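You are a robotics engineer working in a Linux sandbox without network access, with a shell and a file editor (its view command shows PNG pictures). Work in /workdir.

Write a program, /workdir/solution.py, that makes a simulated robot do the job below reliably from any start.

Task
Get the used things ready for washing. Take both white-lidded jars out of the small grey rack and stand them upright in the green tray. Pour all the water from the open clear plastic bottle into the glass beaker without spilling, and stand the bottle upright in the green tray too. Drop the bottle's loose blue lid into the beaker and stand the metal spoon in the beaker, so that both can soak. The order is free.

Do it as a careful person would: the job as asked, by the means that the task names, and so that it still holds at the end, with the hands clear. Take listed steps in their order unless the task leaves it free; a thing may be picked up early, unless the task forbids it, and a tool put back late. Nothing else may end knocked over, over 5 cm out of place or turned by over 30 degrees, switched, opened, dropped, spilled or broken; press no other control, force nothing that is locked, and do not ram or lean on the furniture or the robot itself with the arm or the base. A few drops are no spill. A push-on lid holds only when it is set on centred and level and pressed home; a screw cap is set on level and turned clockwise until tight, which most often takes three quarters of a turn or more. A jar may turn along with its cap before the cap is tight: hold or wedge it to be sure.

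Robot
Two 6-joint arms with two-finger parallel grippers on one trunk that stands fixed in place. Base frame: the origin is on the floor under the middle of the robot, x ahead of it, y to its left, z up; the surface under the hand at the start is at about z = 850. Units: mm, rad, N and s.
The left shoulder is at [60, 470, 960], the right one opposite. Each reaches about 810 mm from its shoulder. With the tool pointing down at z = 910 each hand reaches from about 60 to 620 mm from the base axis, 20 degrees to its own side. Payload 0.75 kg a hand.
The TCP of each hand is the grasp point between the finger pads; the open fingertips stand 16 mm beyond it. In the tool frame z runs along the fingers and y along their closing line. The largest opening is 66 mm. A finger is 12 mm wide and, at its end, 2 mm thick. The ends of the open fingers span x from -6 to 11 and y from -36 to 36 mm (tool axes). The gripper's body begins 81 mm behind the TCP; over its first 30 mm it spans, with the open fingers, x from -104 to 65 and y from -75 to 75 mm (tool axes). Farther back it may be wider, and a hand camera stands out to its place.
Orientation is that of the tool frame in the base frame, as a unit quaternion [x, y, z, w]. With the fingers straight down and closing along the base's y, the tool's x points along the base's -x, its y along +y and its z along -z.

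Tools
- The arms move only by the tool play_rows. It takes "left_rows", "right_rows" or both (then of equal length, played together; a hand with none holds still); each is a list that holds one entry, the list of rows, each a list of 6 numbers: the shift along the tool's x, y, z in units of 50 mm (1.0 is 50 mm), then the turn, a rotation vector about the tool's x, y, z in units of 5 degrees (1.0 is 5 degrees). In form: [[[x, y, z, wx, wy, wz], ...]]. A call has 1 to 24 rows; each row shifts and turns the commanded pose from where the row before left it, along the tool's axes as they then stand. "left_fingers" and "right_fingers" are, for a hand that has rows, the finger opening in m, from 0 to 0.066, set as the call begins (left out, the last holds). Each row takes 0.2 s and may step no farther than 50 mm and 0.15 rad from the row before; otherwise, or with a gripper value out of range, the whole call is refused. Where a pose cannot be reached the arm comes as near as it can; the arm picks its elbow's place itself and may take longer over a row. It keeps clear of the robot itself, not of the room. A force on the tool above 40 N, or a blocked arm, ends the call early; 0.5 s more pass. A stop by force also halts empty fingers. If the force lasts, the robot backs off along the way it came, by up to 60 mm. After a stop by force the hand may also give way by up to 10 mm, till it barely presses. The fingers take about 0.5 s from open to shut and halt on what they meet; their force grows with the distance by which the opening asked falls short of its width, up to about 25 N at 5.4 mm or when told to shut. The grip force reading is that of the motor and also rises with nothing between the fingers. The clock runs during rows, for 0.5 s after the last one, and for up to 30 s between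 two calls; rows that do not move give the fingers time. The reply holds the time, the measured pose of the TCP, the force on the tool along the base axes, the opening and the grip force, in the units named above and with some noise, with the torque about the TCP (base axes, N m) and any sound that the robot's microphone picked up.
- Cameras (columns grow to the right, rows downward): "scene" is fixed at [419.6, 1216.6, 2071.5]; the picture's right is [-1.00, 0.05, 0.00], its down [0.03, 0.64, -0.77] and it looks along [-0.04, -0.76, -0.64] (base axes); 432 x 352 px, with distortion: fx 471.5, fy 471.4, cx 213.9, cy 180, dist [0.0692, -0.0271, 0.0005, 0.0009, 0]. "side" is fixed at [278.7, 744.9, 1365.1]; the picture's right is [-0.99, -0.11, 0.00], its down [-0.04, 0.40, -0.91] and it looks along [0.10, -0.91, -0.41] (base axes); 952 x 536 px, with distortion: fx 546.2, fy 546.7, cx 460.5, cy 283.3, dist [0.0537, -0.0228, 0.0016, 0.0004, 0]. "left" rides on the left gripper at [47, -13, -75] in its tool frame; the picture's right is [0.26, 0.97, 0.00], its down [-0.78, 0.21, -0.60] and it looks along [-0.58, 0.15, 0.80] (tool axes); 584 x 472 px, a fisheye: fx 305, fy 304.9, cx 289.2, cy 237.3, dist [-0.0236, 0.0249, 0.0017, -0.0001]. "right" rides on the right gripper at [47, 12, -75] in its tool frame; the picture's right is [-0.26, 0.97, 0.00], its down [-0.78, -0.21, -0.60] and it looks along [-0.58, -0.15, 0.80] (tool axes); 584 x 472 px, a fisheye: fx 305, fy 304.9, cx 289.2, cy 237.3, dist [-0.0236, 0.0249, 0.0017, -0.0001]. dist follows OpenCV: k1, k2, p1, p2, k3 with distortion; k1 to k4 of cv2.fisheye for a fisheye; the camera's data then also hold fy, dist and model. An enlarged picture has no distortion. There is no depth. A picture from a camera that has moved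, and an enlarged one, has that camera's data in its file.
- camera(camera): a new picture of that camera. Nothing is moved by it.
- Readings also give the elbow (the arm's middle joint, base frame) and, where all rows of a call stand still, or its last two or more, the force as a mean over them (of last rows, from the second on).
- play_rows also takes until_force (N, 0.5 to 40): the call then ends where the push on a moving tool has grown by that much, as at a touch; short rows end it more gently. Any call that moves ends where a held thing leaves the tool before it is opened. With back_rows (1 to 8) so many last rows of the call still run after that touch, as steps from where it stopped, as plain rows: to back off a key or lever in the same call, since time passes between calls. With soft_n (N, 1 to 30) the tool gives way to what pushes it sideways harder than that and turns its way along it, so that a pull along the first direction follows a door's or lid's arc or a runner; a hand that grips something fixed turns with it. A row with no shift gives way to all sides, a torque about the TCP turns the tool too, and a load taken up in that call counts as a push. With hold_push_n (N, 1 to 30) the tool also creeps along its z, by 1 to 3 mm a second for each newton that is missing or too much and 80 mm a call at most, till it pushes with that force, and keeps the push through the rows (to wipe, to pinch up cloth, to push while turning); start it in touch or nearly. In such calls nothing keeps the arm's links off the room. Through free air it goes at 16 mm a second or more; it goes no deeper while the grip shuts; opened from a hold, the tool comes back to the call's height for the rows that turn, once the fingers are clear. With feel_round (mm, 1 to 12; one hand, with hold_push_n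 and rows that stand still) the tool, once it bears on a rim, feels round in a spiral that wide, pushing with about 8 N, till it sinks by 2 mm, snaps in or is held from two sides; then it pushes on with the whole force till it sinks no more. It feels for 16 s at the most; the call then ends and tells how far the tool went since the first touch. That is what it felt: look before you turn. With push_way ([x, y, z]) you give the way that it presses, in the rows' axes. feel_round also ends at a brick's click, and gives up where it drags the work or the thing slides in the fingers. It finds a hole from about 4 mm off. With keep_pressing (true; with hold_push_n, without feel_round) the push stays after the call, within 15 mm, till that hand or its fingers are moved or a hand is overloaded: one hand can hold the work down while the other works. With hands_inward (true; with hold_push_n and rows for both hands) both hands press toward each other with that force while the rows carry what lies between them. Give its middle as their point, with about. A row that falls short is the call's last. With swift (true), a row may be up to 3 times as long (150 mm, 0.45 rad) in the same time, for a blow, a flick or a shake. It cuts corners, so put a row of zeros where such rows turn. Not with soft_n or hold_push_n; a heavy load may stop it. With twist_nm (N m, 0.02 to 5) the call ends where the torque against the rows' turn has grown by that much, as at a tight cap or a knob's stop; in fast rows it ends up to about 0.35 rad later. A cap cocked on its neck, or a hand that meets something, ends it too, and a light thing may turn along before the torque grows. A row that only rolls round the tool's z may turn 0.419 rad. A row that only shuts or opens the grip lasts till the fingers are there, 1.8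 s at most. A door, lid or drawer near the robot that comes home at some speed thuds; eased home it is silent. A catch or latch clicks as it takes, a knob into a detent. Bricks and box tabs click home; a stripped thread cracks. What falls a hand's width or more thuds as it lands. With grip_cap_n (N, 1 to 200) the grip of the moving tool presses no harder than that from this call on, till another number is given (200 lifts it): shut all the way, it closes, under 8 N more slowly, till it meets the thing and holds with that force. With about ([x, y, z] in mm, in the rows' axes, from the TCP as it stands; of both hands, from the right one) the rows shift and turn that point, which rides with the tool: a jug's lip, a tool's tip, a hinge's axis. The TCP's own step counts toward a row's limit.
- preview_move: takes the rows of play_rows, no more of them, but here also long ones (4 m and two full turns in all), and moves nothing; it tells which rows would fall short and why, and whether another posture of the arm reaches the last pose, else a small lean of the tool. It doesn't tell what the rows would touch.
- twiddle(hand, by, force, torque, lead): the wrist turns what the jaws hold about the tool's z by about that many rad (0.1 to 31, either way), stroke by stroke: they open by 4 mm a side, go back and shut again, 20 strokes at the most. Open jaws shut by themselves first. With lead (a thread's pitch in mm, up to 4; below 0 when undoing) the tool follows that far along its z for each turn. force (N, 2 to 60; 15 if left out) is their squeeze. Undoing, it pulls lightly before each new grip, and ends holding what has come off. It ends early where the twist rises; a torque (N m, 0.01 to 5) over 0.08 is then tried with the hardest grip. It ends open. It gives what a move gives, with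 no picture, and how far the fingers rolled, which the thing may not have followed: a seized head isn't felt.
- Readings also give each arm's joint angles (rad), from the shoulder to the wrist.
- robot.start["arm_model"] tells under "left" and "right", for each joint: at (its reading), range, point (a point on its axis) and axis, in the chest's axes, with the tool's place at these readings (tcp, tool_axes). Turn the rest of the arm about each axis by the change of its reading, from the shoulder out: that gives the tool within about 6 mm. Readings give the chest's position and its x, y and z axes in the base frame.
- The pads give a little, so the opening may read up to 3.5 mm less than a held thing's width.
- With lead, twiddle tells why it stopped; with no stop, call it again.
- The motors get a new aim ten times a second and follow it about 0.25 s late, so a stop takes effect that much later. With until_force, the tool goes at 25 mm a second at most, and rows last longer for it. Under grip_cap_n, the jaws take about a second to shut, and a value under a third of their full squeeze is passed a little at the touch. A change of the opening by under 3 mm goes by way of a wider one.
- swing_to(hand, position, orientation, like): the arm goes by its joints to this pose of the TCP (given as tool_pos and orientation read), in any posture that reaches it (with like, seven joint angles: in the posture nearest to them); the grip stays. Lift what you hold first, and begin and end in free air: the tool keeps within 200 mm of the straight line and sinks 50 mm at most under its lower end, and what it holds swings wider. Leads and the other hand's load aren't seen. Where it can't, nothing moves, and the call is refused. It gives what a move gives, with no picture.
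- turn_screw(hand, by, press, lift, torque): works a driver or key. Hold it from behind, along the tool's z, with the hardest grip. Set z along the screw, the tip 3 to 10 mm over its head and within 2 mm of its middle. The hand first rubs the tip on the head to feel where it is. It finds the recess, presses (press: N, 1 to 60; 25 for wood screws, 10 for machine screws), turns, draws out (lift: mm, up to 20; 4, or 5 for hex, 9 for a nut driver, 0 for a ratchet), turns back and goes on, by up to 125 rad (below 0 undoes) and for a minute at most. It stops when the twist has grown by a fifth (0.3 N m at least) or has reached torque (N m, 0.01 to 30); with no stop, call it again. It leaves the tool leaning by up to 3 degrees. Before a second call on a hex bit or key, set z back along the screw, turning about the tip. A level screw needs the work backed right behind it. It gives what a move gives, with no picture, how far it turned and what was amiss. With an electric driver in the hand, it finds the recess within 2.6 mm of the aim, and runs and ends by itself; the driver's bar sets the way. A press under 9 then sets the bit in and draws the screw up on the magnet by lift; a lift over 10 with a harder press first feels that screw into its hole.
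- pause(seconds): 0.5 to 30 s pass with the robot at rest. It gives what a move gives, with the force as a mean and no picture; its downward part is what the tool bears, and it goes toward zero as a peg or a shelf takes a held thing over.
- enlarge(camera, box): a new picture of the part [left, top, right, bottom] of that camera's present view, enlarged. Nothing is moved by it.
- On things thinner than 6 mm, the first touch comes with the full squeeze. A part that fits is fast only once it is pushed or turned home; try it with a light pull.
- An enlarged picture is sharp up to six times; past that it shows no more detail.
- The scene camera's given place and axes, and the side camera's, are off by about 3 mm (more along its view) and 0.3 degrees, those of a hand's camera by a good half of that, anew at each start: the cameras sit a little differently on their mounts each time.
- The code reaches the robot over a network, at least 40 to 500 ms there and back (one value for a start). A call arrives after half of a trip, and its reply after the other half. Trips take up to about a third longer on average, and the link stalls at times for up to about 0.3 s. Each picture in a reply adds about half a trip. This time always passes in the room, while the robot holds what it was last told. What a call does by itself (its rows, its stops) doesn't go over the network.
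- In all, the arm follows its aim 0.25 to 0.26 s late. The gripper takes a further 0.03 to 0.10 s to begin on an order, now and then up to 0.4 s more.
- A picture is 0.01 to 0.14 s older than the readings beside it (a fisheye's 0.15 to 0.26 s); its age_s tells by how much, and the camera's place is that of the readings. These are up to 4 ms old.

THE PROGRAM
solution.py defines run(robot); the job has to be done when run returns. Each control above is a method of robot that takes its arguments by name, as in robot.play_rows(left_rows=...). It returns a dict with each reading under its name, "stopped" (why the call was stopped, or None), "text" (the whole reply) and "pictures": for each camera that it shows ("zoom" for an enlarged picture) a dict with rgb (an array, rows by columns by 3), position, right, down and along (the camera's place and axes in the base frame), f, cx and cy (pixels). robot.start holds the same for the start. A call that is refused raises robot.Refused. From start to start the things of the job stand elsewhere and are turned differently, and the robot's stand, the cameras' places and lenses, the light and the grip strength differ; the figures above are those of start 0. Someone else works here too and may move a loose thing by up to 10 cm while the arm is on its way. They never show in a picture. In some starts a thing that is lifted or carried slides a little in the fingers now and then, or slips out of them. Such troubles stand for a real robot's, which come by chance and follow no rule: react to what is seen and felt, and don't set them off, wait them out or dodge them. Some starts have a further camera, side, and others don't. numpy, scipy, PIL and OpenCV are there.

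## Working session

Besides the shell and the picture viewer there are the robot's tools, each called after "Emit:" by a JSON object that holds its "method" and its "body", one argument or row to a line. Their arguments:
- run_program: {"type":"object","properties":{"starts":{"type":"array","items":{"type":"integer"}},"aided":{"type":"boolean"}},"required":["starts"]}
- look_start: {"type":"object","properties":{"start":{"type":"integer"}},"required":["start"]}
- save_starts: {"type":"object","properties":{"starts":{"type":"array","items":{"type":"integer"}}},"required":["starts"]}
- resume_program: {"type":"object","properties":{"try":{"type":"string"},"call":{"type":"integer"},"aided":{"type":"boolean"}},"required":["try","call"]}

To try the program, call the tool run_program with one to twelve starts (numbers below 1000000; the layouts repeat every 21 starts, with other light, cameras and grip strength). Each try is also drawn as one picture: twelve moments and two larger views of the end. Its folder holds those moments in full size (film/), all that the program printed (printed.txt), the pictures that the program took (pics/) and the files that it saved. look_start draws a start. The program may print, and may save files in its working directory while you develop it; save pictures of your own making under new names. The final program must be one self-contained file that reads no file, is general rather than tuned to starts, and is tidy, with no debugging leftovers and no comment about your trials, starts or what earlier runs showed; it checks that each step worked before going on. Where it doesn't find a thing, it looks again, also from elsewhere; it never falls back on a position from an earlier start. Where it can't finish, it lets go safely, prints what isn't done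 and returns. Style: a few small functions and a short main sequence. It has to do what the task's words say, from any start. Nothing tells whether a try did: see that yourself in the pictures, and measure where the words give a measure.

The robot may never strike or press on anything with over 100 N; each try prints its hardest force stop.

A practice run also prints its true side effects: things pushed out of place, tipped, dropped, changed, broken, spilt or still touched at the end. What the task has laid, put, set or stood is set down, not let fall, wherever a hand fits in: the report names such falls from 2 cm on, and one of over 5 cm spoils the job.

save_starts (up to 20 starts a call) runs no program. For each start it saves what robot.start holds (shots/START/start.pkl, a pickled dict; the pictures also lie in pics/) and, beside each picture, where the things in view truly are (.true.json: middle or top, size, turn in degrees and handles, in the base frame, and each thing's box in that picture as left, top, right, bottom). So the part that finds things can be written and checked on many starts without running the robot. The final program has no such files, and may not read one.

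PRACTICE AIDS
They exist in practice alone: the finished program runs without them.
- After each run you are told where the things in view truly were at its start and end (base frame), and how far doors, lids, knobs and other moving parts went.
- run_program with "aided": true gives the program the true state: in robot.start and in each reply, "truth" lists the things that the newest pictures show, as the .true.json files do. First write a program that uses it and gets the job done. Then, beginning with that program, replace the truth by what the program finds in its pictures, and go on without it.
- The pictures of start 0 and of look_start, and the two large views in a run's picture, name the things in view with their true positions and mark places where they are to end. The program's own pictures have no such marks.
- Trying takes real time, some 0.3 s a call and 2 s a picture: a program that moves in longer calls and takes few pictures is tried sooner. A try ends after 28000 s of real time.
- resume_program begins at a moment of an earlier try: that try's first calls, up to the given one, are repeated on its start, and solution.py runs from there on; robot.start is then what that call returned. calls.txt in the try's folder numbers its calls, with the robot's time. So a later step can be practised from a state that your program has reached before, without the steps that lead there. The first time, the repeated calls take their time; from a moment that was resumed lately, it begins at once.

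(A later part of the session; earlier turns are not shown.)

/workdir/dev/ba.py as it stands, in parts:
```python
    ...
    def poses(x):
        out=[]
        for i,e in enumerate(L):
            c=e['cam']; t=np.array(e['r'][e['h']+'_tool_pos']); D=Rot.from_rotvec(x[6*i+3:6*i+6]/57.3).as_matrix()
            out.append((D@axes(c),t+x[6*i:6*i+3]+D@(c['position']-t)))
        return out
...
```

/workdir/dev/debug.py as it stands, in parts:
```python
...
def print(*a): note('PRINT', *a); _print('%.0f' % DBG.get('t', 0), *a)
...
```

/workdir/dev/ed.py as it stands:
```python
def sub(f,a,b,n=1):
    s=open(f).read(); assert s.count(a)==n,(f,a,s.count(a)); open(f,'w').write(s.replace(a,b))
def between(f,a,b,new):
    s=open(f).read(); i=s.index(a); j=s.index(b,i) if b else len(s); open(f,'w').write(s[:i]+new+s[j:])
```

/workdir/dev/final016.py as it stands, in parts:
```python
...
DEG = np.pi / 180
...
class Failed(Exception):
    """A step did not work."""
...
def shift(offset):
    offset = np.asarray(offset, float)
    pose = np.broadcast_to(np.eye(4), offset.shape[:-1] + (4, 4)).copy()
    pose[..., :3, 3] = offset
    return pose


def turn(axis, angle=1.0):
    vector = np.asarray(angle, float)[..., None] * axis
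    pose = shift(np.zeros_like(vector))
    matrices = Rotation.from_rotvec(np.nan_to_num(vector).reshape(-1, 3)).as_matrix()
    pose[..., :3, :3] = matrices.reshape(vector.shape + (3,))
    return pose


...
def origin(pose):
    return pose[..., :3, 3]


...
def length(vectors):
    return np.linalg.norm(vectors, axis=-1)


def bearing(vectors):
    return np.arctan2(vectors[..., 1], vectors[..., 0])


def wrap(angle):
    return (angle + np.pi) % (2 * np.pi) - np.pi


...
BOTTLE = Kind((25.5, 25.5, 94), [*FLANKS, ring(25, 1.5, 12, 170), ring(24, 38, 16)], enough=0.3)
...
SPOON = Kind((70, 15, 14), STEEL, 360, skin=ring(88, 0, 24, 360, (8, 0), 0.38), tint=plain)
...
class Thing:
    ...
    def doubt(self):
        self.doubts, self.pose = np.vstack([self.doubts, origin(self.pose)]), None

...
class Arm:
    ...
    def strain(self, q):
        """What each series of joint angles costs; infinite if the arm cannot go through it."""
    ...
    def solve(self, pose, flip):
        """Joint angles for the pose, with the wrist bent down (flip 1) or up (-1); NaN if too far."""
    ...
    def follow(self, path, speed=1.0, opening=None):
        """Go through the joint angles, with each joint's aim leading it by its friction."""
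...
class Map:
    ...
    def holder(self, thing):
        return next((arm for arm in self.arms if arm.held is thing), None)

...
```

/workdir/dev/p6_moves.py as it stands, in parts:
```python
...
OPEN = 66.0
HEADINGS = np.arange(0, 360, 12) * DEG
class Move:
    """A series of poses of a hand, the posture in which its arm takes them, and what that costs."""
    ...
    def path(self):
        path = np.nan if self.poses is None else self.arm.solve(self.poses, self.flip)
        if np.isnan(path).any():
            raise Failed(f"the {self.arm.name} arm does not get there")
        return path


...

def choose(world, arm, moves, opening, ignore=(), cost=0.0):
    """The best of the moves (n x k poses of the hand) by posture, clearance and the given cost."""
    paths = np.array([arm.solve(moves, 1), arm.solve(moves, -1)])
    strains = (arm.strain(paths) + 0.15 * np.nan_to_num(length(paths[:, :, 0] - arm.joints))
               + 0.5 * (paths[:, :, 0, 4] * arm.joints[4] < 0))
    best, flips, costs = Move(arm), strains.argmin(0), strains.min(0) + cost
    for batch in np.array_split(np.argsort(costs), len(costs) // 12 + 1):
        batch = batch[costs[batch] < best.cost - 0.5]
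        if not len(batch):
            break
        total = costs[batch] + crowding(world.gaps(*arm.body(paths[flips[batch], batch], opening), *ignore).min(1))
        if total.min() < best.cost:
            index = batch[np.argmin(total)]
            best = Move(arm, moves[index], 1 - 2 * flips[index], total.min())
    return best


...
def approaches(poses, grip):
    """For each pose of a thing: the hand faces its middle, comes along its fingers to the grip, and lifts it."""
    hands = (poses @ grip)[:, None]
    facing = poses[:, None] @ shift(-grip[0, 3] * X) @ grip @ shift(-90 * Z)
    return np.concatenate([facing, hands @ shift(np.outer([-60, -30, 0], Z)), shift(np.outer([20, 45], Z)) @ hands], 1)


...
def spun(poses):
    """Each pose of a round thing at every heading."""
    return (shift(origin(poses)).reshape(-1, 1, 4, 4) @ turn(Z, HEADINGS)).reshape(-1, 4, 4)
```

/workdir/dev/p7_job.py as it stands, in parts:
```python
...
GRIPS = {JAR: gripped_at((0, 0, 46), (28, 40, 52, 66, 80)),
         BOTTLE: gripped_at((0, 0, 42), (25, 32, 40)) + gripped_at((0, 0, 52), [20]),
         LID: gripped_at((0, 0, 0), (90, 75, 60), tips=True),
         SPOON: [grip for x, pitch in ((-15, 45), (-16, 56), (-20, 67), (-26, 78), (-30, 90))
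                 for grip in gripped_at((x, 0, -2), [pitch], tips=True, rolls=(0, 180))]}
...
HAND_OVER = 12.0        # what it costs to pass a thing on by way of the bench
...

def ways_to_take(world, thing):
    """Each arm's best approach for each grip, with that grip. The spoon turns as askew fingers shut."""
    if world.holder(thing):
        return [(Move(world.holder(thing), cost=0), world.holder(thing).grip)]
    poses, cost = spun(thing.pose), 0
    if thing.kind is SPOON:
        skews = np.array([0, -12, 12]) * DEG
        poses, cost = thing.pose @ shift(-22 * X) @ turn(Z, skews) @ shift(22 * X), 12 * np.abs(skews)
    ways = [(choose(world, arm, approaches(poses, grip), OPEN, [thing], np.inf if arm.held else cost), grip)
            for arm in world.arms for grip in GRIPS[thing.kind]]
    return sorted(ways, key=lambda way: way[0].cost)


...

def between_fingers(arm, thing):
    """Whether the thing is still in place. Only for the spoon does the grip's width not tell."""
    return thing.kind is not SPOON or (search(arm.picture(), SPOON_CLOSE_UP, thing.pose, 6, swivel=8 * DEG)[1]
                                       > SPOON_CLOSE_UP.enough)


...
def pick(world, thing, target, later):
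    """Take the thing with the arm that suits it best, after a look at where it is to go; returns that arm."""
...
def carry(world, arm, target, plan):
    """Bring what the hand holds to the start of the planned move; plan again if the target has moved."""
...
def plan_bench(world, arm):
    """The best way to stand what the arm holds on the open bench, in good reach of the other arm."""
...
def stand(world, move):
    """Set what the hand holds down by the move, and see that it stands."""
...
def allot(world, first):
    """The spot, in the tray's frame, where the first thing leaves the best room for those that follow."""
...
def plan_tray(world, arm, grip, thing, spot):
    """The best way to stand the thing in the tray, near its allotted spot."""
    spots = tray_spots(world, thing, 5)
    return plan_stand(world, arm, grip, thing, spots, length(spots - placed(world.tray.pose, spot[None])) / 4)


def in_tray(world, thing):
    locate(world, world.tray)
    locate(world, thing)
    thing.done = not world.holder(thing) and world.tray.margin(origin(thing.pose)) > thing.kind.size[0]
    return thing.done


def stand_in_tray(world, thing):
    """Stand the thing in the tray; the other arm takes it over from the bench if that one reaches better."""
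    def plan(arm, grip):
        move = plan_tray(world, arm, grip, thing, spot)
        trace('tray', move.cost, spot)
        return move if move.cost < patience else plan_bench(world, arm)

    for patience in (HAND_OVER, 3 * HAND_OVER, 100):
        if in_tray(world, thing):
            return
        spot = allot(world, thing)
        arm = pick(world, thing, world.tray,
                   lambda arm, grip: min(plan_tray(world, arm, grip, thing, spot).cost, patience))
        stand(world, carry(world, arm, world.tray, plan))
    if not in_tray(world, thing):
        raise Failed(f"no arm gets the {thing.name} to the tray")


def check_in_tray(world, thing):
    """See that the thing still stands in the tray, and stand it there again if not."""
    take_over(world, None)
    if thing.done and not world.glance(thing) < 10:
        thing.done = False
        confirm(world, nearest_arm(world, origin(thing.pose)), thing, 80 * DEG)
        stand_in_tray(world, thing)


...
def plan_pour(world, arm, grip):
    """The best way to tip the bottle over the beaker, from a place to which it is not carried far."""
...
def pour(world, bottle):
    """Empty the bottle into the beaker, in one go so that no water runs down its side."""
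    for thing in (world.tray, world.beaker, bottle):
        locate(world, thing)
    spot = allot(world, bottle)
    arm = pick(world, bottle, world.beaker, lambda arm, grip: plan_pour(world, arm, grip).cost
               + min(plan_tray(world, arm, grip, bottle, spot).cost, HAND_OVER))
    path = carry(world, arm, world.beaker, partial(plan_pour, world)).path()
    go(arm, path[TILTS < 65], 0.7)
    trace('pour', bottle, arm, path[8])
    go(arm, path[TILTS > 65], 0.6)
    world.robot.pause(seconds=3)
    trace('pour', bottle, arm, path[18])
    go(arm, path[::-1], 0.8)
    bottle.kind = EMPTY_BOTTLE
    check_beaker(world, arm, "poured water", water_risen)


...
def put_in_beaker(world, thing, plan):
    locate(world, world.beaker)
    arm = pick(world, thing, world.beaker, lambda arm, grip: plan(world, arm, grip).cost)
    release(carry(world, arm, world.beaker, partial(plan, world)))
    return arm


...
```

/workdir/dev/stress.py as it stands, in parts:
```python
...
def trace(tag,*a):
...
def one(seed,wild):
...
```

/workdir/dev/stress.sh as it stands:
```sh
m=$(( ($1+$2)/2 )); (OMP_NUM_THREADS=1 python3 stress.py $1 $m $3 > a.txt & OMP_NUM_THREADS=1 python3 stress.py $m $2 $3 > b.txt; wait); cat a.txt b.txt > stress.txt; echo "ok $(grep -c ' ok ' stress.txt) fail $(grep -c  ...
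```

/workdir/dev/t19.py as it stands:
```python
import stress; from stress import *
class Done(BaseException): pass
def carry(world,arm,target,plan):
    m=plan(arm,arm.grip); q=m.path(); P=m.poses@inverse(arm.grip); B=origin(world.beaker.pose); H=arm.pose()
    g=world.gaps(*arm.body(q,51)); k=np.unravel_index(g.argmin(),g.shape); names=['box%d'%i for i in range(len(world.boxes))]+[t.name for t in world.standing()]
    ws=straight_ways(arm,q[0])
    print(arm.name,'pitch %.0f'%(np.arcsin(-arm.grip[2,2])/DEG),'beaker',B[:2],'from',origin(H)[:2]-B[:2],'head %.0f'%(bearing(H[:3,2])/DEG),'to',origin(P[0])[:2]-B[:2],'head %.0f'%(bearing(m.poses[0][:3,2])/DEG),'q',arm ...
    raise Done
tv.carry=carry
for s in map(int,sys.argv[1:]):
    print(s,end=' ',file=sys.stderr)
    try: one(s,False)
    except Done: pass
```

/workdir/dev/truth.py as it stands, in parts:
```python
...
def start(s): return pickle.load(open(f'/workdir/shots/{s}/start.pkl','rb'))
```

View /workdir/dev/ends0.png

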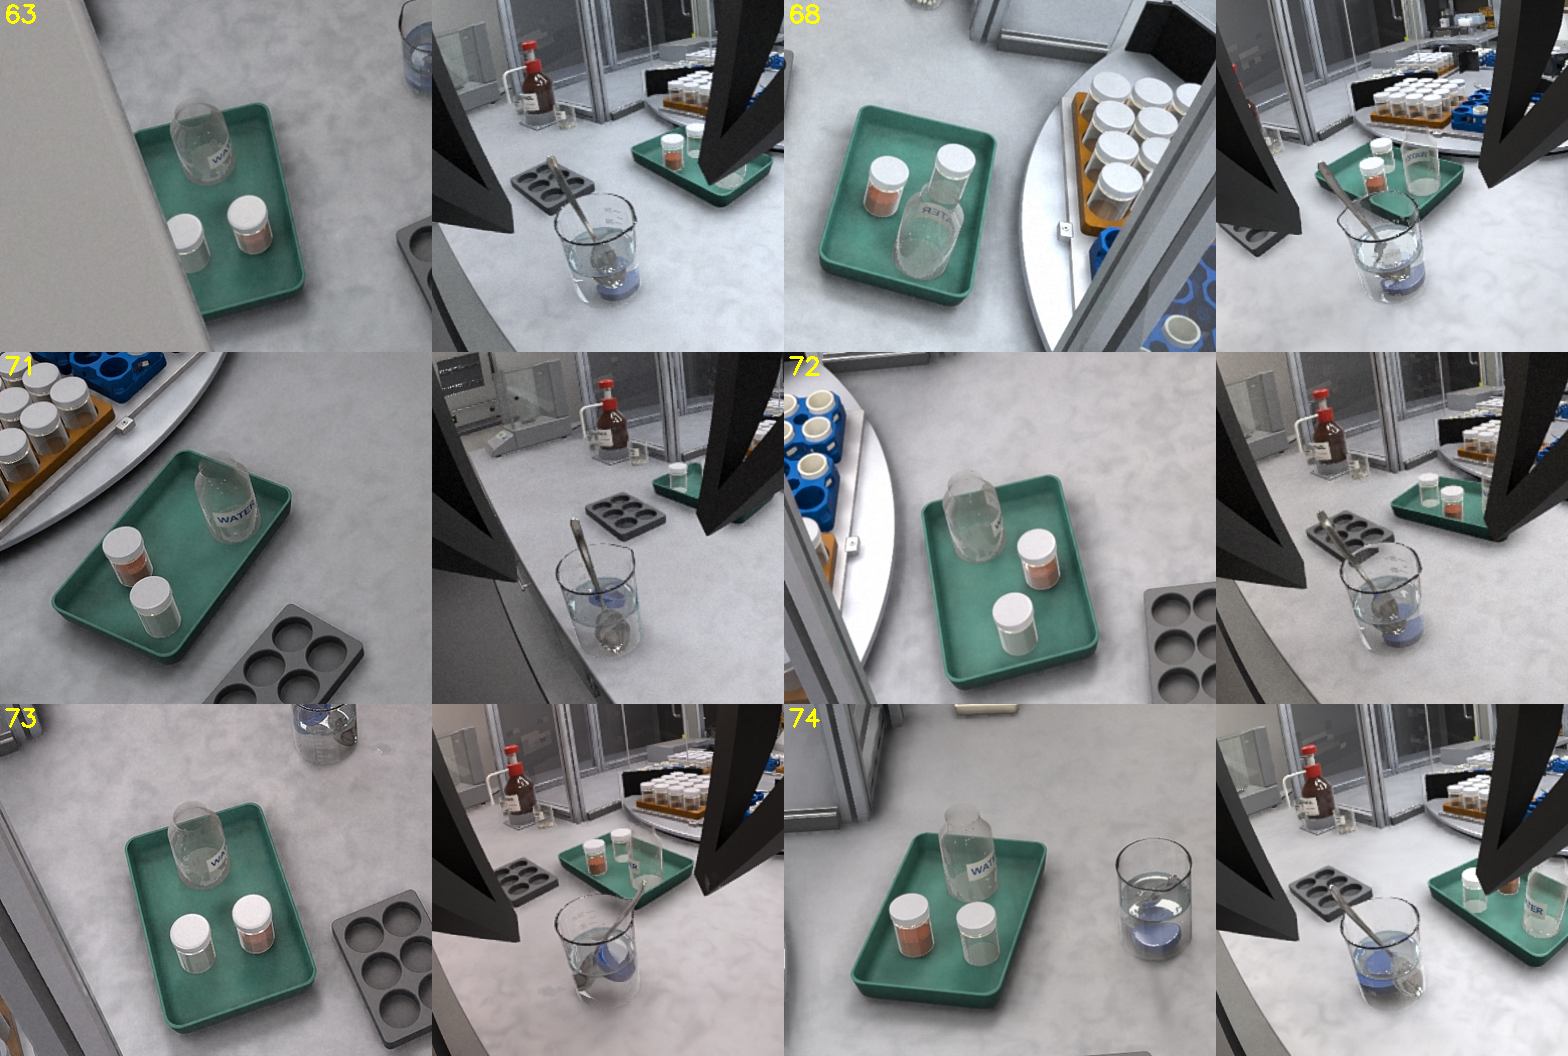

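View /workdir/dev/ends1.png

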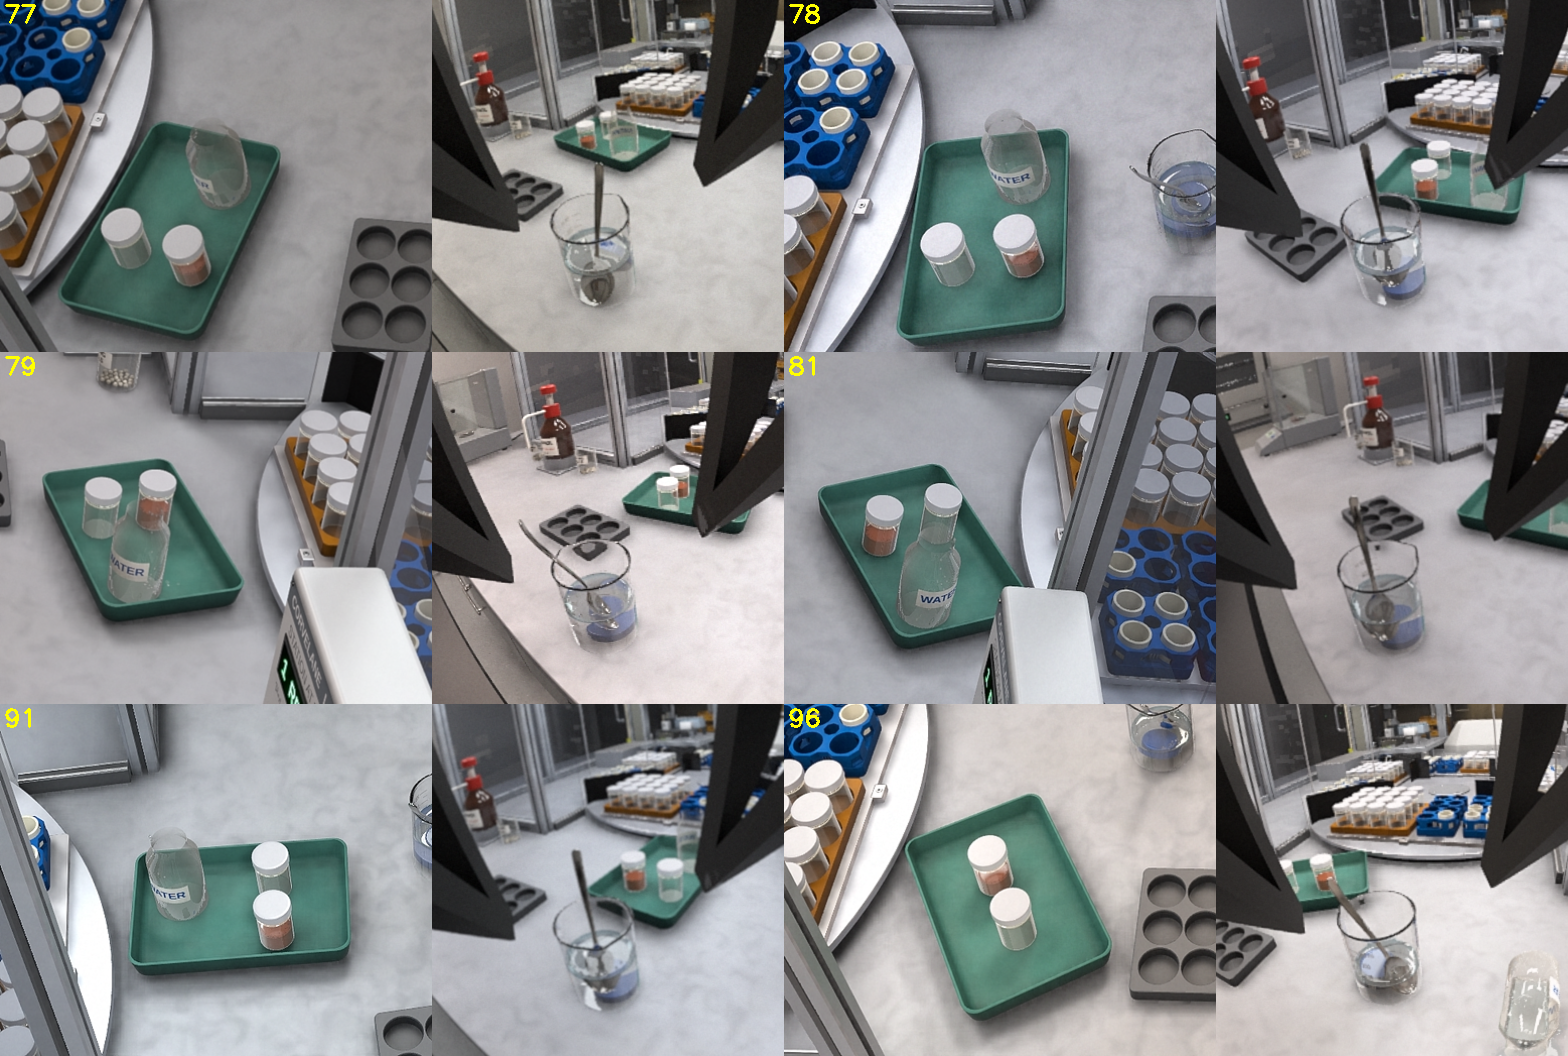

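```bash
cd /workdir/dev && cat tv.py && OMP_NUM_THREADS=1 python3 t19.py 3 4 8 11 14 15 18 0 2 6 12 16 20 2>&1 | cut -c1-330
```

```text
import sys,time,pickle,glob; from truth import *; from sheet import sheet
exec(''.join(open(f).read() for f in sorted(glob.glob('/workdir/dev/p[0-9]_*.py'))))
np.set_printoptions(suppress=True,linewidth=200,precision=1)
KN={'jar tray':TRAY,'rack':RACK,'lab beaker':BEAKER,'water bottle lid':LID,'slurry jar':JAR,'sample jar':JAR,'rinse water bottle':BOTTLE,'powder spoon':SPOON}
def trace(*a): pass
def tposes(s):
    T=truth(s if s<40 else s%21); T['rack']=dict(centre=np.array(T['sample jar']['centre'])+[19,40,0],yaw=90); out={}
    for n,k in KN.items():
        t=T[n]; c=np.array(t.get('centre',t.get('top')),float); a=t['yaw']*DEG; c[2]=BENCH+(4 if k is JAR else 0)
        if k is BEAKER: c[:2]+=2*np.array([np.cos(a),np.sin(a)])
        out[n]=shift(c)@turn(Z,a)
    return out
def paint(im,view,kind,pose,col,k=1):
    for a,b in zip(*[view.pixels(placed(view.facing(kind,pose),p)) for p in kind.outline]):
        d=(b-a)/(length(b-a)+1e-9)*1.5; cv2.line(im,tuple(((a-d+.5)*k*16-8).clip(-99999,99999).astype(int).tolist()),tuple(((a+d+.5)*k*16-8).clip(-99999,99999).astype(int).tolist()),col,1,cv2.LINE_AA,4)
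def edgeim(v):
    e=v.edges@[1,1j]; return cv2.cvtColor(np.dstack([(np.angle(e)%(2*np.pi))*90/np.pi,np.full(e.shape,200),np.abs(e).clip(0,1)*255]).astype(np.uint8),cv2.COLOR_HSV2RGB)
class Fake:
    def __init__(self,s): self.start=start(s if s<40 else s%21); self.next=None
    def camera(self,camera):
        q,cam=self.next; return {camera+'_joint angles':np.insert(q,2,0),camera+'_width':66,'pictures':{camera:cam}}
3 right pitch 20 beaker [383. -43.] from [192.  -30.3] head 60 to [ 82.  -59.5] head 99 q [ 0.5  0.6  1.5 -1.3 -0.5  1. ] [ 0.4  0.6  1.6  1.4  1.2 -2.1] gap 14 beaker tilt 67.5 straight 0 []
4 right pitch 32 beaker [295.4 -51.5] from [ 215.9 -149.6] head -48 to [ 82.  -59.5] head 99 q [ 0.8  0.7  1.2 -0.9  1.5  1.9] [ 0.5  0.4  1.8  1.4  1.  -2. ] gap 18 beaker tilt 60.0 straight 0 []
8 right pitch 20 beaker [265.8 -66.3] from [ 252.8 -129.4] head 36 to [ 92.5 -41.2] head 111 q [ 0.5  0.3  2.1 -0.3 -0.5  0.2] [ 0.5  0.4  1.8  1.4  1.2 -2.2] gap 14 beaker tilt 67.5 straight 0 []
11 right pitch 20 beaker [ 354.8 -134.4] from [ 191.4 -194.8] head 12 to [ 67.8 -75.3] head 87 q [ 0.4  0.2  2.2  0.2 -0.5 -0.2] [ 0.2  0.3  2.   1.5  1.1 -2.3] gap 14 beaker tilt 67.5 straight 0 []
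14 right pitch 20 beaker [347.2 -81.1] from [ 201.  -172.3] head -24 to [ 82.  -59.5] head 99 q [ 0.7  0.5  1.8 -1.5  1.   2.2] [ 0.3  0.5  1.8  1.4  1.2 -2.1] gap 14 beaker tilt 67.5 straight 0 []
15 right pitch 20 beaker [437.7 101.2] from [ 102.2 -202.3] head -24 to [ 82.  -59.5] head 84 q [ 1.   0.8  1.2 -1.3  1.2  1.9] [ 0.6  0.8  1.2  1.5  0.7 -1.8] gap 13 beaker tilt 75.0 straight 0 []
18 right pitch 20 beaker [318.6  33.8] from [ 237.9 -211.3] head -24 to [ 82.  -59.5] head 99 q [ 0.9  0.7  1.4 -1.4  1.2  2. ] [ 0.6  0.5  1.6  1.5  1.  -2.1] gap 14 beaker tilt 67.5 straight 0 []
0 right pitch 20 beaker [350.7  16.7] from [130.4 -94.3] head 84 to [ 82.  -59.5] head 99 q [ 0.5  0.5  1.6  1.6  0.9 -2.1] [ 0.5  0.6  1.5  1.5  1.1 -2.1] gap 14 beaker tilt 67.5 straight 5 [('beaker', 34), ('beaker', 34), ('beaker', 34), ('beaker', 34), ('beaker', 34)]
2 left pitch 20 beaker [463.7 105. ] from [  78.9 -219.7] head -36 to [-50.7 -87.7] head 15 q [ 1.   1.1  0.6 -1.1  0.4  1.1] [ 1.3  0.8  1.1 -1.3  1.4  1.9] gap 14 beaker tilt 67.5 straight 0 []
6 right pitch 40 beaker [305.4 -51.3] from [ 294.3 -131.1] head -12 to [ 50.6 -87.7] head 75 q [ 0.7  0.6  1.3 -1.   0.8  1.4] [ 0.6  0.1  2.2  1.2  0.5 -1.8] gap 19 beaker tilt 60.0 straight 2 [('spoon', 34), ('spoon', 34)]
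12 right pitch 40 beaker [453.5 -94.8] from [ 127.5 -190.3] head -36 to [ 50.6 -87.7] head 75 q [ 0.6  0.6  1.4 -1.   1.   1.7] [ 0.4  0.4  1.7  1.   0.8 -1.7] gap 19 beaker tilt 60.0 straight 3 [('box2', 19), ('box2', 19), ('box2', 19)]
16 right pitch 40 beaker [306.  -26.4] from [ 168.1 -222.8] head -60 to [ 50.6 -87.7] head 75 q [ 0.8  0.6  1.4 -0.8  1.5  2.1] [ 0.7  0.1  2.1  1.3  0.5 -1.6] gap 19 beaker tilt 60.0 straight 2 [('beaker', 34), ('beaker', 34)]
20 right pitch 40 beaker [ 326.4 -102.8] from [ 232.8 -180. ] head -48 to [ 67.8 -75.3] head 87 q [ 0.7  0.7  1.2 -0.9  1.3  1.8] [ 0.4  0.3  1.9  1.1  0.9 -1.8] gap 19 beaker tilt 60.0 straight 2 [('spoon', 31), ('spoon', 31)]
```

```bash
cd /workdir/dev && cat > t20.py <<'E'
import stress; from stress import *
class Done(BaseException): pass
def plan_pick(world,thing,later):
    print('bottle',origin(thing.pose)[:2],'beaker',origin(world.beaker.pose)[:2],file=sys.stderr)
    for arm in world.arms:
        for grip in GRIPS[BOTTLE]:
            A=approaches(spun(thing.pose),grip); ms=[choose(world,arm,a[None],OPEN,[thing]) for a in A]
            p=plan_pour(world,arm,grip)
            if min(m.cost for m in ms)<30 and p.cost<40:
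                print('  ',arm.name[0],'%.0f'%(np.arcsin(-grip[2,2])/DEG),'pour %.1f h%.0f f%d |'%(p.cost,bearing(p.poses[0][:3,2])/DEG,p.flip),' '.join('%.0f%s%.1f'%(wrap(HEADINGS[i])/DEG,'+' if ms[i].flip>0 else '-',ms[i].cost) for i in np.argsort(wrap(HEADINGS)) if ms[i].cost<25),file=sys.stderr)
    raise Done
tv.plan_pick=plan_pick
for s in map(int,sys.argv[1:]):
    print(s,end=' ',file=sys.stderr)
    try: one(s,False)
    except Done: pass
E
OMP_NUM_THREADS=1 python3 t20.py 3 4 8 11 14 15 18 6 16 20 2>&1 | cut -c1-260
```

```text
3 bottle [575.  -73.3] beaker [383. -43.]
   l 25 pour 5.2 h-99 f1 | -60+11.8
   l 32 pour 5.0 h-99 f1 | -36+15.0
   l 20 pour 5.9 h-99 f1 | -60+11.1
   r 25 pour 4.8 h99 f1 | 48-2.4 60+1.5 72+4.1 84+7.8
   r 32 pour 4.6 h111 f1 | 12+4.1 24+6.2 48+2.6 60+1.2 72+3.7 84+5.9
   r 40 pour 4.3 h111 f1 | -24+12.8 -12+7.3 12+2.3 24+1.5 48+1.6 60+0.8 72+1.1 84+6.8
   r 20 pour 5.5 h99 f1 | 36-2.2 48-1.8 60-1.5 72+4.1
4 bottle [ 511.4 -201.1] beaker [295.4 -51.5]
   r 25 pour 5.7 h111 f1 | -48+1.0 -36+2.3 -24+1.3 -12+1.3 0+1.5 12-1.4 24-1.5 36-1.5 48-1.3 60-1.4 72+1.3 84+9.7
   r 32 pour 6.0 h99 f1 | -60+8.9 -48+0.9 -36+0.9 -24+1.0 -12+1.1 0+1.3 12-1.9 24-2.7 36-2.6 48-1.8 60+1.4 72+1.1 84+9.3
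   r 40 pour 6.6 h75 f1 | -60+6.4 -48+0.8 -36+0.8 -24+0.9 -12+0.9 0+1.0 12+1.9 48+2.0 60+1.1 72+0.9 84+10.6
   r 20 pour 6.4 h99 f1 | -48+1.4 -36+7.6 -24+4.6 -12+1.4 0-1.5 12-1.3 24-1.2 36-1.1 48-1.2 60-1.4 72+1.4 84+9.8
8 bottle [ 518.6 -195.7] beaker [265.8 -66.3]
   r 25 pour 6.0 h111 f1 | -48+1.0 -36+2.0 -24+3.2 -12+5.0 0-4.9 12-5.1 24-2.2 36-1.5 48-1.3 60-1.5 72+1.3 84+2.0
   r 32 pour 6.6 h99 f1 | -60+10.8 -48+1.0 -36+1.0 -24+1.1 -12+1.8 0+1.8 12-2.4 24-2.5 36-2.6 48-1.9 60+1.3 72+1.1 84+2.0
   r 40 pour 9.3 h45 f1 | -60+7.4 -48+0.9 -36+0.9 -24+0.9 -12+1.0 0+1.1 12+1.9 48+2.1 60+1.1 72+0.9 84+1.8
   r 20 pour 6.8 h111 f1 | -48+1.1 -36+6.6 -12+5.1 0-4.2 12-4.4 24-1.8 36-1.1 48-1.2 60-1.4 72+1.4 84+2.1
11 bottle [ 546.2 -329.2] beaker [ 354.8 -134.4]
   r 25 pour 5.9 h87 f1 | -72+6.3 -24+3.7 -12-3.3 0-2.0 12-1.9 24-1.7 36-1.5 48+3.6 60+6.8
   r 32 pour 5.6 h87 f1 | -72+4.6 -60+7.0 -48+7.0 -36+7.1 -24+2.9 -12+2.6 0-2.5 24-2.8 36+2.1 48+2.4 60+4.9
   r 40 pour 5.3 h87 f1 | -72+2.0 -60+1.7 -48+2.0 -36+2.1 -24+2.1 -12+1.9 0+2.4 36+1.8 48+2.4 60+7.1
   r 20 pour 6.5 h99 f1 | -72+8.2 -24+3.1 -12-1.8 0-1.2 12-1.2 24-1.1 36-1.4 48-3.2 60+6.4
14 bottle [ 548.2 -253.4] beaker [347.2 -81.1]
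   r 25 pour 5.7 h99 f1 | -60+1.6 -48+2.8 -36+2.8 -24+1.3 -12+1.5 0-1.4 12-1.6 24-2.2 36-1.7 48-1.6 60+2.5
   r 32 pour 5.5 h87 f1 | -60+1.4 -48+0.9 -36+1.0 -24+1.1 -12+1.3 0+1.6 12-2.4 36-2.2 48+1.5 60+3.2
   r 40 pour 5.1 h87 f1 | -60+1.2 -48+0.9 -36+0.9 -24+0.9 -12+1.0 0+1.4 12-3.4 36+2.5 48+1.4 60+4.7
   r 20 pour 6.3 h99 f1 | -60+2.1 -24+1.3 -12-1.6 0-1.4 12-1.4 24-1.8 36-1.6 48-1.5 60+2.1
15 bottle [ 540.  -101.1] beaker [437.7 101.2]
   l 25 pour 6.5 h15 f1 | -36+8.7
   l 32 pour 6.4 h3 f1 | -36+9.1
   l 20 pour 7.1 h15 f1 | -24+8.3
   r 25 pour 5.7 h84 f1 | -36+6.8 -24+1.1 -12+1.2 0+1.5 12-2.1 24-2.3 36-2.1 48-1.7 60-1.5 72+1.9
   r 32 pour 6.0 h84 f1 | -36+2.4 -24+1.0 -12+1.0 0+1.1 12+1.4 24-2.4 48-2.8 60+1.6 72+1.8
   r 40 pour 7.1 h84 f1 | -36+2.7 -24+0.8 -12+0.9 0+0.9 12+1.1 24+2.3 48-3.5 60+1.3 72+1.4
   r 20 pour 6.6 h84 f1 | -24+1.1 -12+1.3 0+1.6 12-1.9 24-1.9 36-1.5 48-1.3 60-1.3 72+2.1
18 bottle [ 556.5 -177.6] beaker [318.6  33.8]
   r 25 pour 6.7 h99 f1 | -48+7.6 -36+1.0 -24+1.1 -12+1.3 0+1.5 12-1.6 24-2.1 36-2.7 48-3.1 60+7.6
   r 32 pour 6.8 h87 f1 | -48+6.9 -36+0.9 -24+1.0 -12+1.1 0+1.2 12+1.9 48+3.4 60+6.8
   r 40 pour 6.3 h87 f1 | -48+6.9 -36+0.9 -24+0.9 -12+0.9 0+0.9 12+1.5 48+4.1
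   r 20 pour 7.3 h99 f1 | -48+10.1 -36+2.9 -24+1.2 -12+1.4 0-1.5 12-1.3 24-1.5 36-1.9 48-2.4 60-7.1
6 bottle [ 599.6 -182.4] beaker [305.4 -51.3]
   r 25 pour 6.8 h99 f1 | -36+2.3 -24+1.1 -12+1.2 0+1.5 12-1.7 24-4.6
   r 32 pour 7.2 h87 f1 | -36+1.8 -24+1.0 -12+1.0 0+1.2 12-2.3
   r 40 pour 7.0 h75 f1 | -36+2.5 -24+0.8 -12+0.8 0+0.9 12+2.6
   r 20 pour 7.4 h99 f1 | -36+2.7 -24+3.2 -12+1.5 0-1.5 12-1.4 24-2.7
16 bottle [ 474.  -249.2] beaker [306.  -26.4]
   r 25 pour 6.1 h99 f1 | -72+3.9 -60+2.0 -48+2.4 -36+1.5 -24+7.9 -12+8.1 0-8.1 12-8.1 24-8.4 36-2.8 48-1.4 60-1.6 72+1.3 84+2.4 96+3.1
   r 32 pour 6.2 h87 f1 | -72+2.5 -60+1.0 -48+1.0 -36+1.1 -24+2.7 -12+2.8 0+3.1 12-3.3 24-3.9 36-2.4 48-1.6 60+1.3 72+1.1 84+1.0 96+1.3
   r 40 pour 5.6 h75 f1 | -72+1.5 -60+0.9 -48+0.9 -36+1.0 -24+1.0 -12+1.1 0+1.3 12+2.3 48+1.7 60+1.1 72+0.9 84+0.9 96+0.9
   r 20 pour 6.7 h99 f1 | -72+5.5 -60+6.8 -48+7.4 -36+1.6 -24+7.0 -12+7.2 0-7.0 12-7.3 24-7.9 36-3.0 48-1.5 60-1.5 72+1.3 84+2.5 96+5.4
20 bottle [ 559.2 -282.8] beaker [ 326.4 -102.8]
   r 25 pour 6.2 h99 f1 | -60+8.7 -48+3.3 -36+2.6 -24+2.3 -12+2.4 0-2.5 12-3.1 24-4.5 36-6.4
   r 32 pour 6.3 h75 f1 | -60+4.3 -48+1.0 -36+1.0 -24+1.1 -12+1.2 0+2.2 12-3.4 36+7.3
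   r 40 pour 5.7 h87 f1 | -60+3.4 -48+0.8 -36+0.8 -24+0.9 -12+0.9 0+2.0
   r 20 pour 6.8 h99 f1 | -60+9.2 -48+3.8 -24+5.8 -12-2.4 0-2.2 12-2.7 24-3.4 36-4.9
```

```bash
cd /workdir/dev && cat ed.py && python3 - <<'E'
from ed import *
sub('p6_moves.py','''def choose(world, arm, moves, opening, ignore=(), cost=0.0):
    """The best of the moves (n x k poses of the hand) by posture, clearance and the given cost."""
    paths = np.array([arm.solve(moves, 1), arm.solve(moves, -1)])
    strains = (arm.strain(paths) + 0.15 * np.nan_to_num(length(paths[:, :, 0] - arm.joints))
               + 0.5 * (paths[:, :, 0, 4] * arm.joints[4] < 0))
''','''def apart(start, end, loaded):
    """What it costs to go between joint angles: more with a load, and if the wrist has to bend the other way."""
    return (0.15 * np.nan_to_num(length(end - start)) + 0.5 * (start[..., 4] * end[..., 4] < 0)) * (4 if loaded else 1)


def choose(world, arm, moves, opening, ignore=(), cost=0.0, onward=None):
    """The best of the moves (n x k poses of the hand) by posture, clearance, the given cost, and the next move."""
    paths = np.array([arm.solve(moves, 1), arm.solve(moves, -1)])
    strains = arm.strain(paths) + apart(arm.joints, paths[:, :, 0], arm.held)
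    if onward and onward.poses is not None:
        strains += apart(paths[:, :, -1], onward.path()[0], True)
''')
between('p7_job.py','def ways_to_take(','def between_fingers(','''def plan_take(world, arm, grip, thing, onward=None):
    """The arm's best approach for the grip. The spoon turns as askew fingers shut."""
    if arm.held or world.holder(thing):
        return Move(arm, cost=0 if arm.held is thing and arm.grip is grip else np.inf)
    poses, cost = spun(thing.pose), 0
    if thing.kind is SPOON:
        skews = np.array([0, -12, 12]) * DEG
        poses, cost = thing.pose @ shift(-22 * X) @ turn(Z, skews) @ shift(22 * X), 12 * np.abs(skews)
    return choose(world, arm, approaches(poses, grip), OPEN, [thing], cost, onward)


def ways_to_take(world, thing):
    """Each arm's best approach for each grip, with that grip; the best come first."""
    ways = [(plan_take(world, arm, grip, thing), grip) for arm in world.arms for grip in GRIPS[thing.kind]]
    return sorted(ways, key=lambda way: way[0].cost)


def plan_pick(world, thing, later):
    """The approach and the grip that cost least, together with the move that is to follow."""
    least, best = np.inf, None
    for move, grip in ways_to_take(world, thing):
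        onward = later(move.arm, grip) if move.cost < least else move
        if move.cost + onward.cost < least:
            move = plan_take(world, move.arm, grip, thing, onward)
        if move.cost + onward.cost < least:
            least, best = move.cost + onward.cost, (move, grip)
    if not best:
        if thing.pose is not None:
            thing.doubt()
        raise Failed(f"there is no way to take the {thing.name}")
    trace('plan', thing, least, *best)
    return best


''')
between('p7_job.py','def stand_in_tray(','def check_in_tray(','''def stand_in_tray(world, thing):
    """Stand the thing in the tray; the other arm takes it over from the bench if that one reaches better."""
    def direct(arm, grip):
        move = plan_tray(world, arm, grip, thing, spot)
        return move if move.cost < patience else Move(arm, cost=patience)

    def plan(arm, grip):
        move = direct(arm, grip)
        trace('tray', move.cost, spot)
        return plan_bench(world, arm) if move.poses is None else move

    for patience in (HAND_OVER, 3 * HAND_OVER, 100):
        if in_tray(world, thing):
            return
        spot = allot(world, thing)
        stand(world, carry(world, pick(world, thing, world.tray, direct), world.tray, plan))
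    if not in_tray(world, thing):
        raise Failed(f"no arm gets the {thing.name} to the tray")


''')
sub('p7_job.py','''    """Empty the bottle into the beaker, in one go so that no water runs down its side."""
    for thing''','''    """Empty the bottle into the beaker, in one go so that no water runs down its side."""
    def later(arm, grip):
        move = plan_pour(world, arm, grip)
        move.cost += min(plan_tray(world, arm, grip, bottle, spot).cost, HAND_OVER)
        return move

    for thing''')
sub('p7_job.py','''    arm = pick(world, bottle, world.beaker, lambda arm, grip: plan_pour(world, arm, grip).cost
               + min(plan_tray(world, arm, grip, bottle, spot).cost, HAND_OVER))
''','''    arm = pick(world, bottle, world.beaker, later)
''')
sub('p7_job.py','''lambda arm, grip: plan(world, arm, grip).cost)''','''partial(plan, world))''')
E
sh stress.sh 0 22; cut -c1-260 stress.txt
```

```text
def sub(f,a,b,n=1):
    s=open(f).read(); assert s.count(a)==n,(f,a,s.count(a)); open(f,'w').write(s.replace(a,b))
def between(f,a,b,new):
    s=open(f).read(); i=s.index(a); j=s.index(b,i) if b else len(s); open(f,'w').write(s[:i]+new+s[j:])
ok 22 fail 0
0 L0 ok a10/304 bot:r p0.5/18 g71 a10/148 bot:r t4 a6/46 fir:l t3 a2/15 sec:l t2 lid:l spo:r elbow 0.85 bot[h45 l0 d96] fir[h54 l5 d377] sec[h53 l1 d275] gap 22 14s 
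1 L1 ok a18/323 bot:r p0.6/19 g20 a18/321 bot:r t2 a16/55 fir:l t6 a7/15 sec:l t7 lid:l spo:r moved spoon to [ 438. -268.] spo:r elbow 0.73 bot[h45 l0 d209] fir[h94 l0 d456] sec[h69 l0 d285] gap 20 18s 
2 L2 ok a17/142 bot:l p0.8/14 g125 a33/102 bot:l t4 a4/46 fir:l t3 a1/15 sec:l t1 lid:l spo:r elbow 0.64 bot[h45 l9 d231] fir[h51 l7 d355] sec[h59 l0 d280] gap 22 13s 
3 L3 ok a15/186 bot:r p0.6/14 g135 a15/187 bot:r t7 a7/54 fir:l t3 a2/15 sec:l t1 lid:r spo:r elbow 0.64 bot[h45 l0 d151] fir[h49 l0 d299] sec[h51 l0 d234] gap 22 16s 
4 L4 ok a9/132 bot:r p0.6/18 g81 a9/91 bot:r t3 a6/36 fir:l t3 a2/15 sec:l t2 lid:l spo:r elbow 0.95 bot[h45 l0 d195] fir[h55 l3 d342] sec[h69 l0 d282] gap 25 12s 
5 L5 ok a14/112 bot:r p0.6/14 g75 a13/112 bot:r t8 a5/45 fir:l t2 a1/15 sec:l t1 lid:r spo:r elbow 0.70 bot[h45 l0 d116] fir[h66 l1 d349] sec[h56 l0 d263] gap 23 13s 
6 L6 ok a8/173 bot:r p0.7/19 g34 a8/151 bot:r t2 a6/48 fir:l t4 a1/15 sec:l t1 lid:l spo:r moved spoon to [ 377. -232.] spo:r elbow 0.78 bot[h120 l0 d428] fir[h136 l8 d538] sec[h54 l1 d276] gap 22 15s 
7 L7 ok a10/192 bot:r p0.5/19 g63 a14/251 bot:r t5 a7/38 fir:l t3 a3/15 sec:r t2 lid:r spo:r elbow 0.85 bot[h45 l0 d165] fir[h94 l0 d417] sec[h56 l6 d367] gap 22 16s 
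8 L8 ok a11/220 bot:r p0.7/14 g53 a10/210 bot:r t3 a7/46 fir:l t2 a2/15 sec:l t1 lid:l spo:r elbow 0.65 bot[h45 l0 d218] fir[h54 l1 d304] sec[h51 l0 d234] gap 22 20s 
9 L9 ok a7/404 bot:l p0.7/14 g72 a30/127 bot:l t3 a3/41 fir:l t2 a1/15 sec:l t1 lid:l spo:r moved spoon to [ 437. -244.] spo:r elbow 0.78 bot[h45 l0 d213] fir[h60 l1 d290] sec[h55 l0 d257] gap 25 24s 
10 L10 ok a8/270 bot:r p0.6/19 g98 a7/178 bot:r t2 a5/49 fir:l t3 a1/15 sec:l t1 lid:r spo:r elbow 0.89 bot[h45 l0 d156] fir[h52 l3 d292] sec[h51 l0 d211] gap 22 18s 
11 L11 ok a14/466 bot:r p0.7/14 g25 a26/272 bot:r t2 a12/40 fir:r t3 a2/15 sec:r t2 lid:r spo:r moved spoon to [ 318. -473.] spo:r elbow 0.80 bot[h54 l4 d219] fir[h94 l0 d483] sec[h69 l0 d325] gap 23 22s 
12 L12 ok a20/281 bot:r p0.6/19 g119 a20/281 bot:r t12 a9/238 bot:l t2 a6/54 fir:l t2 a2/15 sec:l t2 lid:r spo:r elbow 0.92 bot[h90 l0 d249] fir[h61 l2 d281] sec[h69 l0 d256] gap 23 23s 
13 L13 ok a13/241 bot:r p0.6/19 g23 a14/243 bot:r t2 a12/46 fir:l t5 a4/15 sec:l t5 lid:r spo:r elbow 0.74 bot[h45 l0 d101] fir[h69 l0 d407] sec[h69 l0 d310] gap 22 13s 
14 L14 ok a14/128 bot:r p0.6/14 g148 a13/128 bot:r t4 a7/38 fir:l t4 a2/15 sec:l t2 lid:l spo:r moved spoon to [ 453. -417.] spo:r elbow 0.78 bot[h45 l0 d199] fir[h49 l0 d343] sec[h52 l0 d284] gap 21 14s 
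15 L15 ok a11/99 bot:r p0.8/13 g28 a11/99 bot:r t5 a6/59 fir:l t3 a2/15 sec:l t2 lid:l spo:r elbow 0.89 bot[h45 l0 d177] fir[h58 l2 d355] sec[h69 l0 d300] gap 23 14s 
16 L16 ok a11/258 bot:r p0.6/19 g97 a11/240 bot:r t4 a7/57 fir:l t3 a2/15 sec:l t2 lid:l spo:r elbow 0.80 bot[h45 l0 d212] fir[h58 l1 d307] sec[h53 l1 d228] gap 19 17s 
17 L17 ok a15/176 bot:r p0.7/14 g78 a19/134 bot:r t3 a9/40 fir:l t5 a4/15 sec:r t3 lid:r spo:r elbow 0.78 bot[h45 l0 d165] fir[h94 l0 d414] sec[h69 l0 d323] gap 26 13s 
18 L18 ok a11/164 bot:r p0.8/14 g143 a10/152 bot:r t4 a7/55 fir:l t3 a2/15 sec:l t2 lid:l spo:r elbow 0.74 bot[h45 l0 d251] fir[h68 l1 d351] sec[h49 l2 d271] gap 21 16s 
19 L19 ok a14/351 bot:r p0.5/19 g55 a16/290 bot:r t3 a10/41 fir:l t5 a5/15 sec:r t2 lid:r spo:r elbow 0.83 bot[h65 l0 d249] fir[h137 l7 d533] sec[h94 l0 d412] gap 24 17s 
20 L20 ok a10/360 bot:r p0.6/19 g31 a10/255 bot:r t2 a6/45 fir:l t4 a2/15 sec:r t2 lid:r spo:r elbow 0.90 bot[h90 l0 d315] fir[h55 l2 d318] sec[h69 l0 d282] gap 23 19s 
21 L0 ok a11/254 bot:r p0.6/14 g74 a10/218 bot:r t3 a7/49 fir:l t4 a2/15 sec:l t2 lid:l spo:r moved spoon to [ 323. -279.] spo:r elbow 0.87 bot[h45 l0 d93] fir[h49 l0 d376] sec[h55 l1 d280] gap 21 19s 
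```

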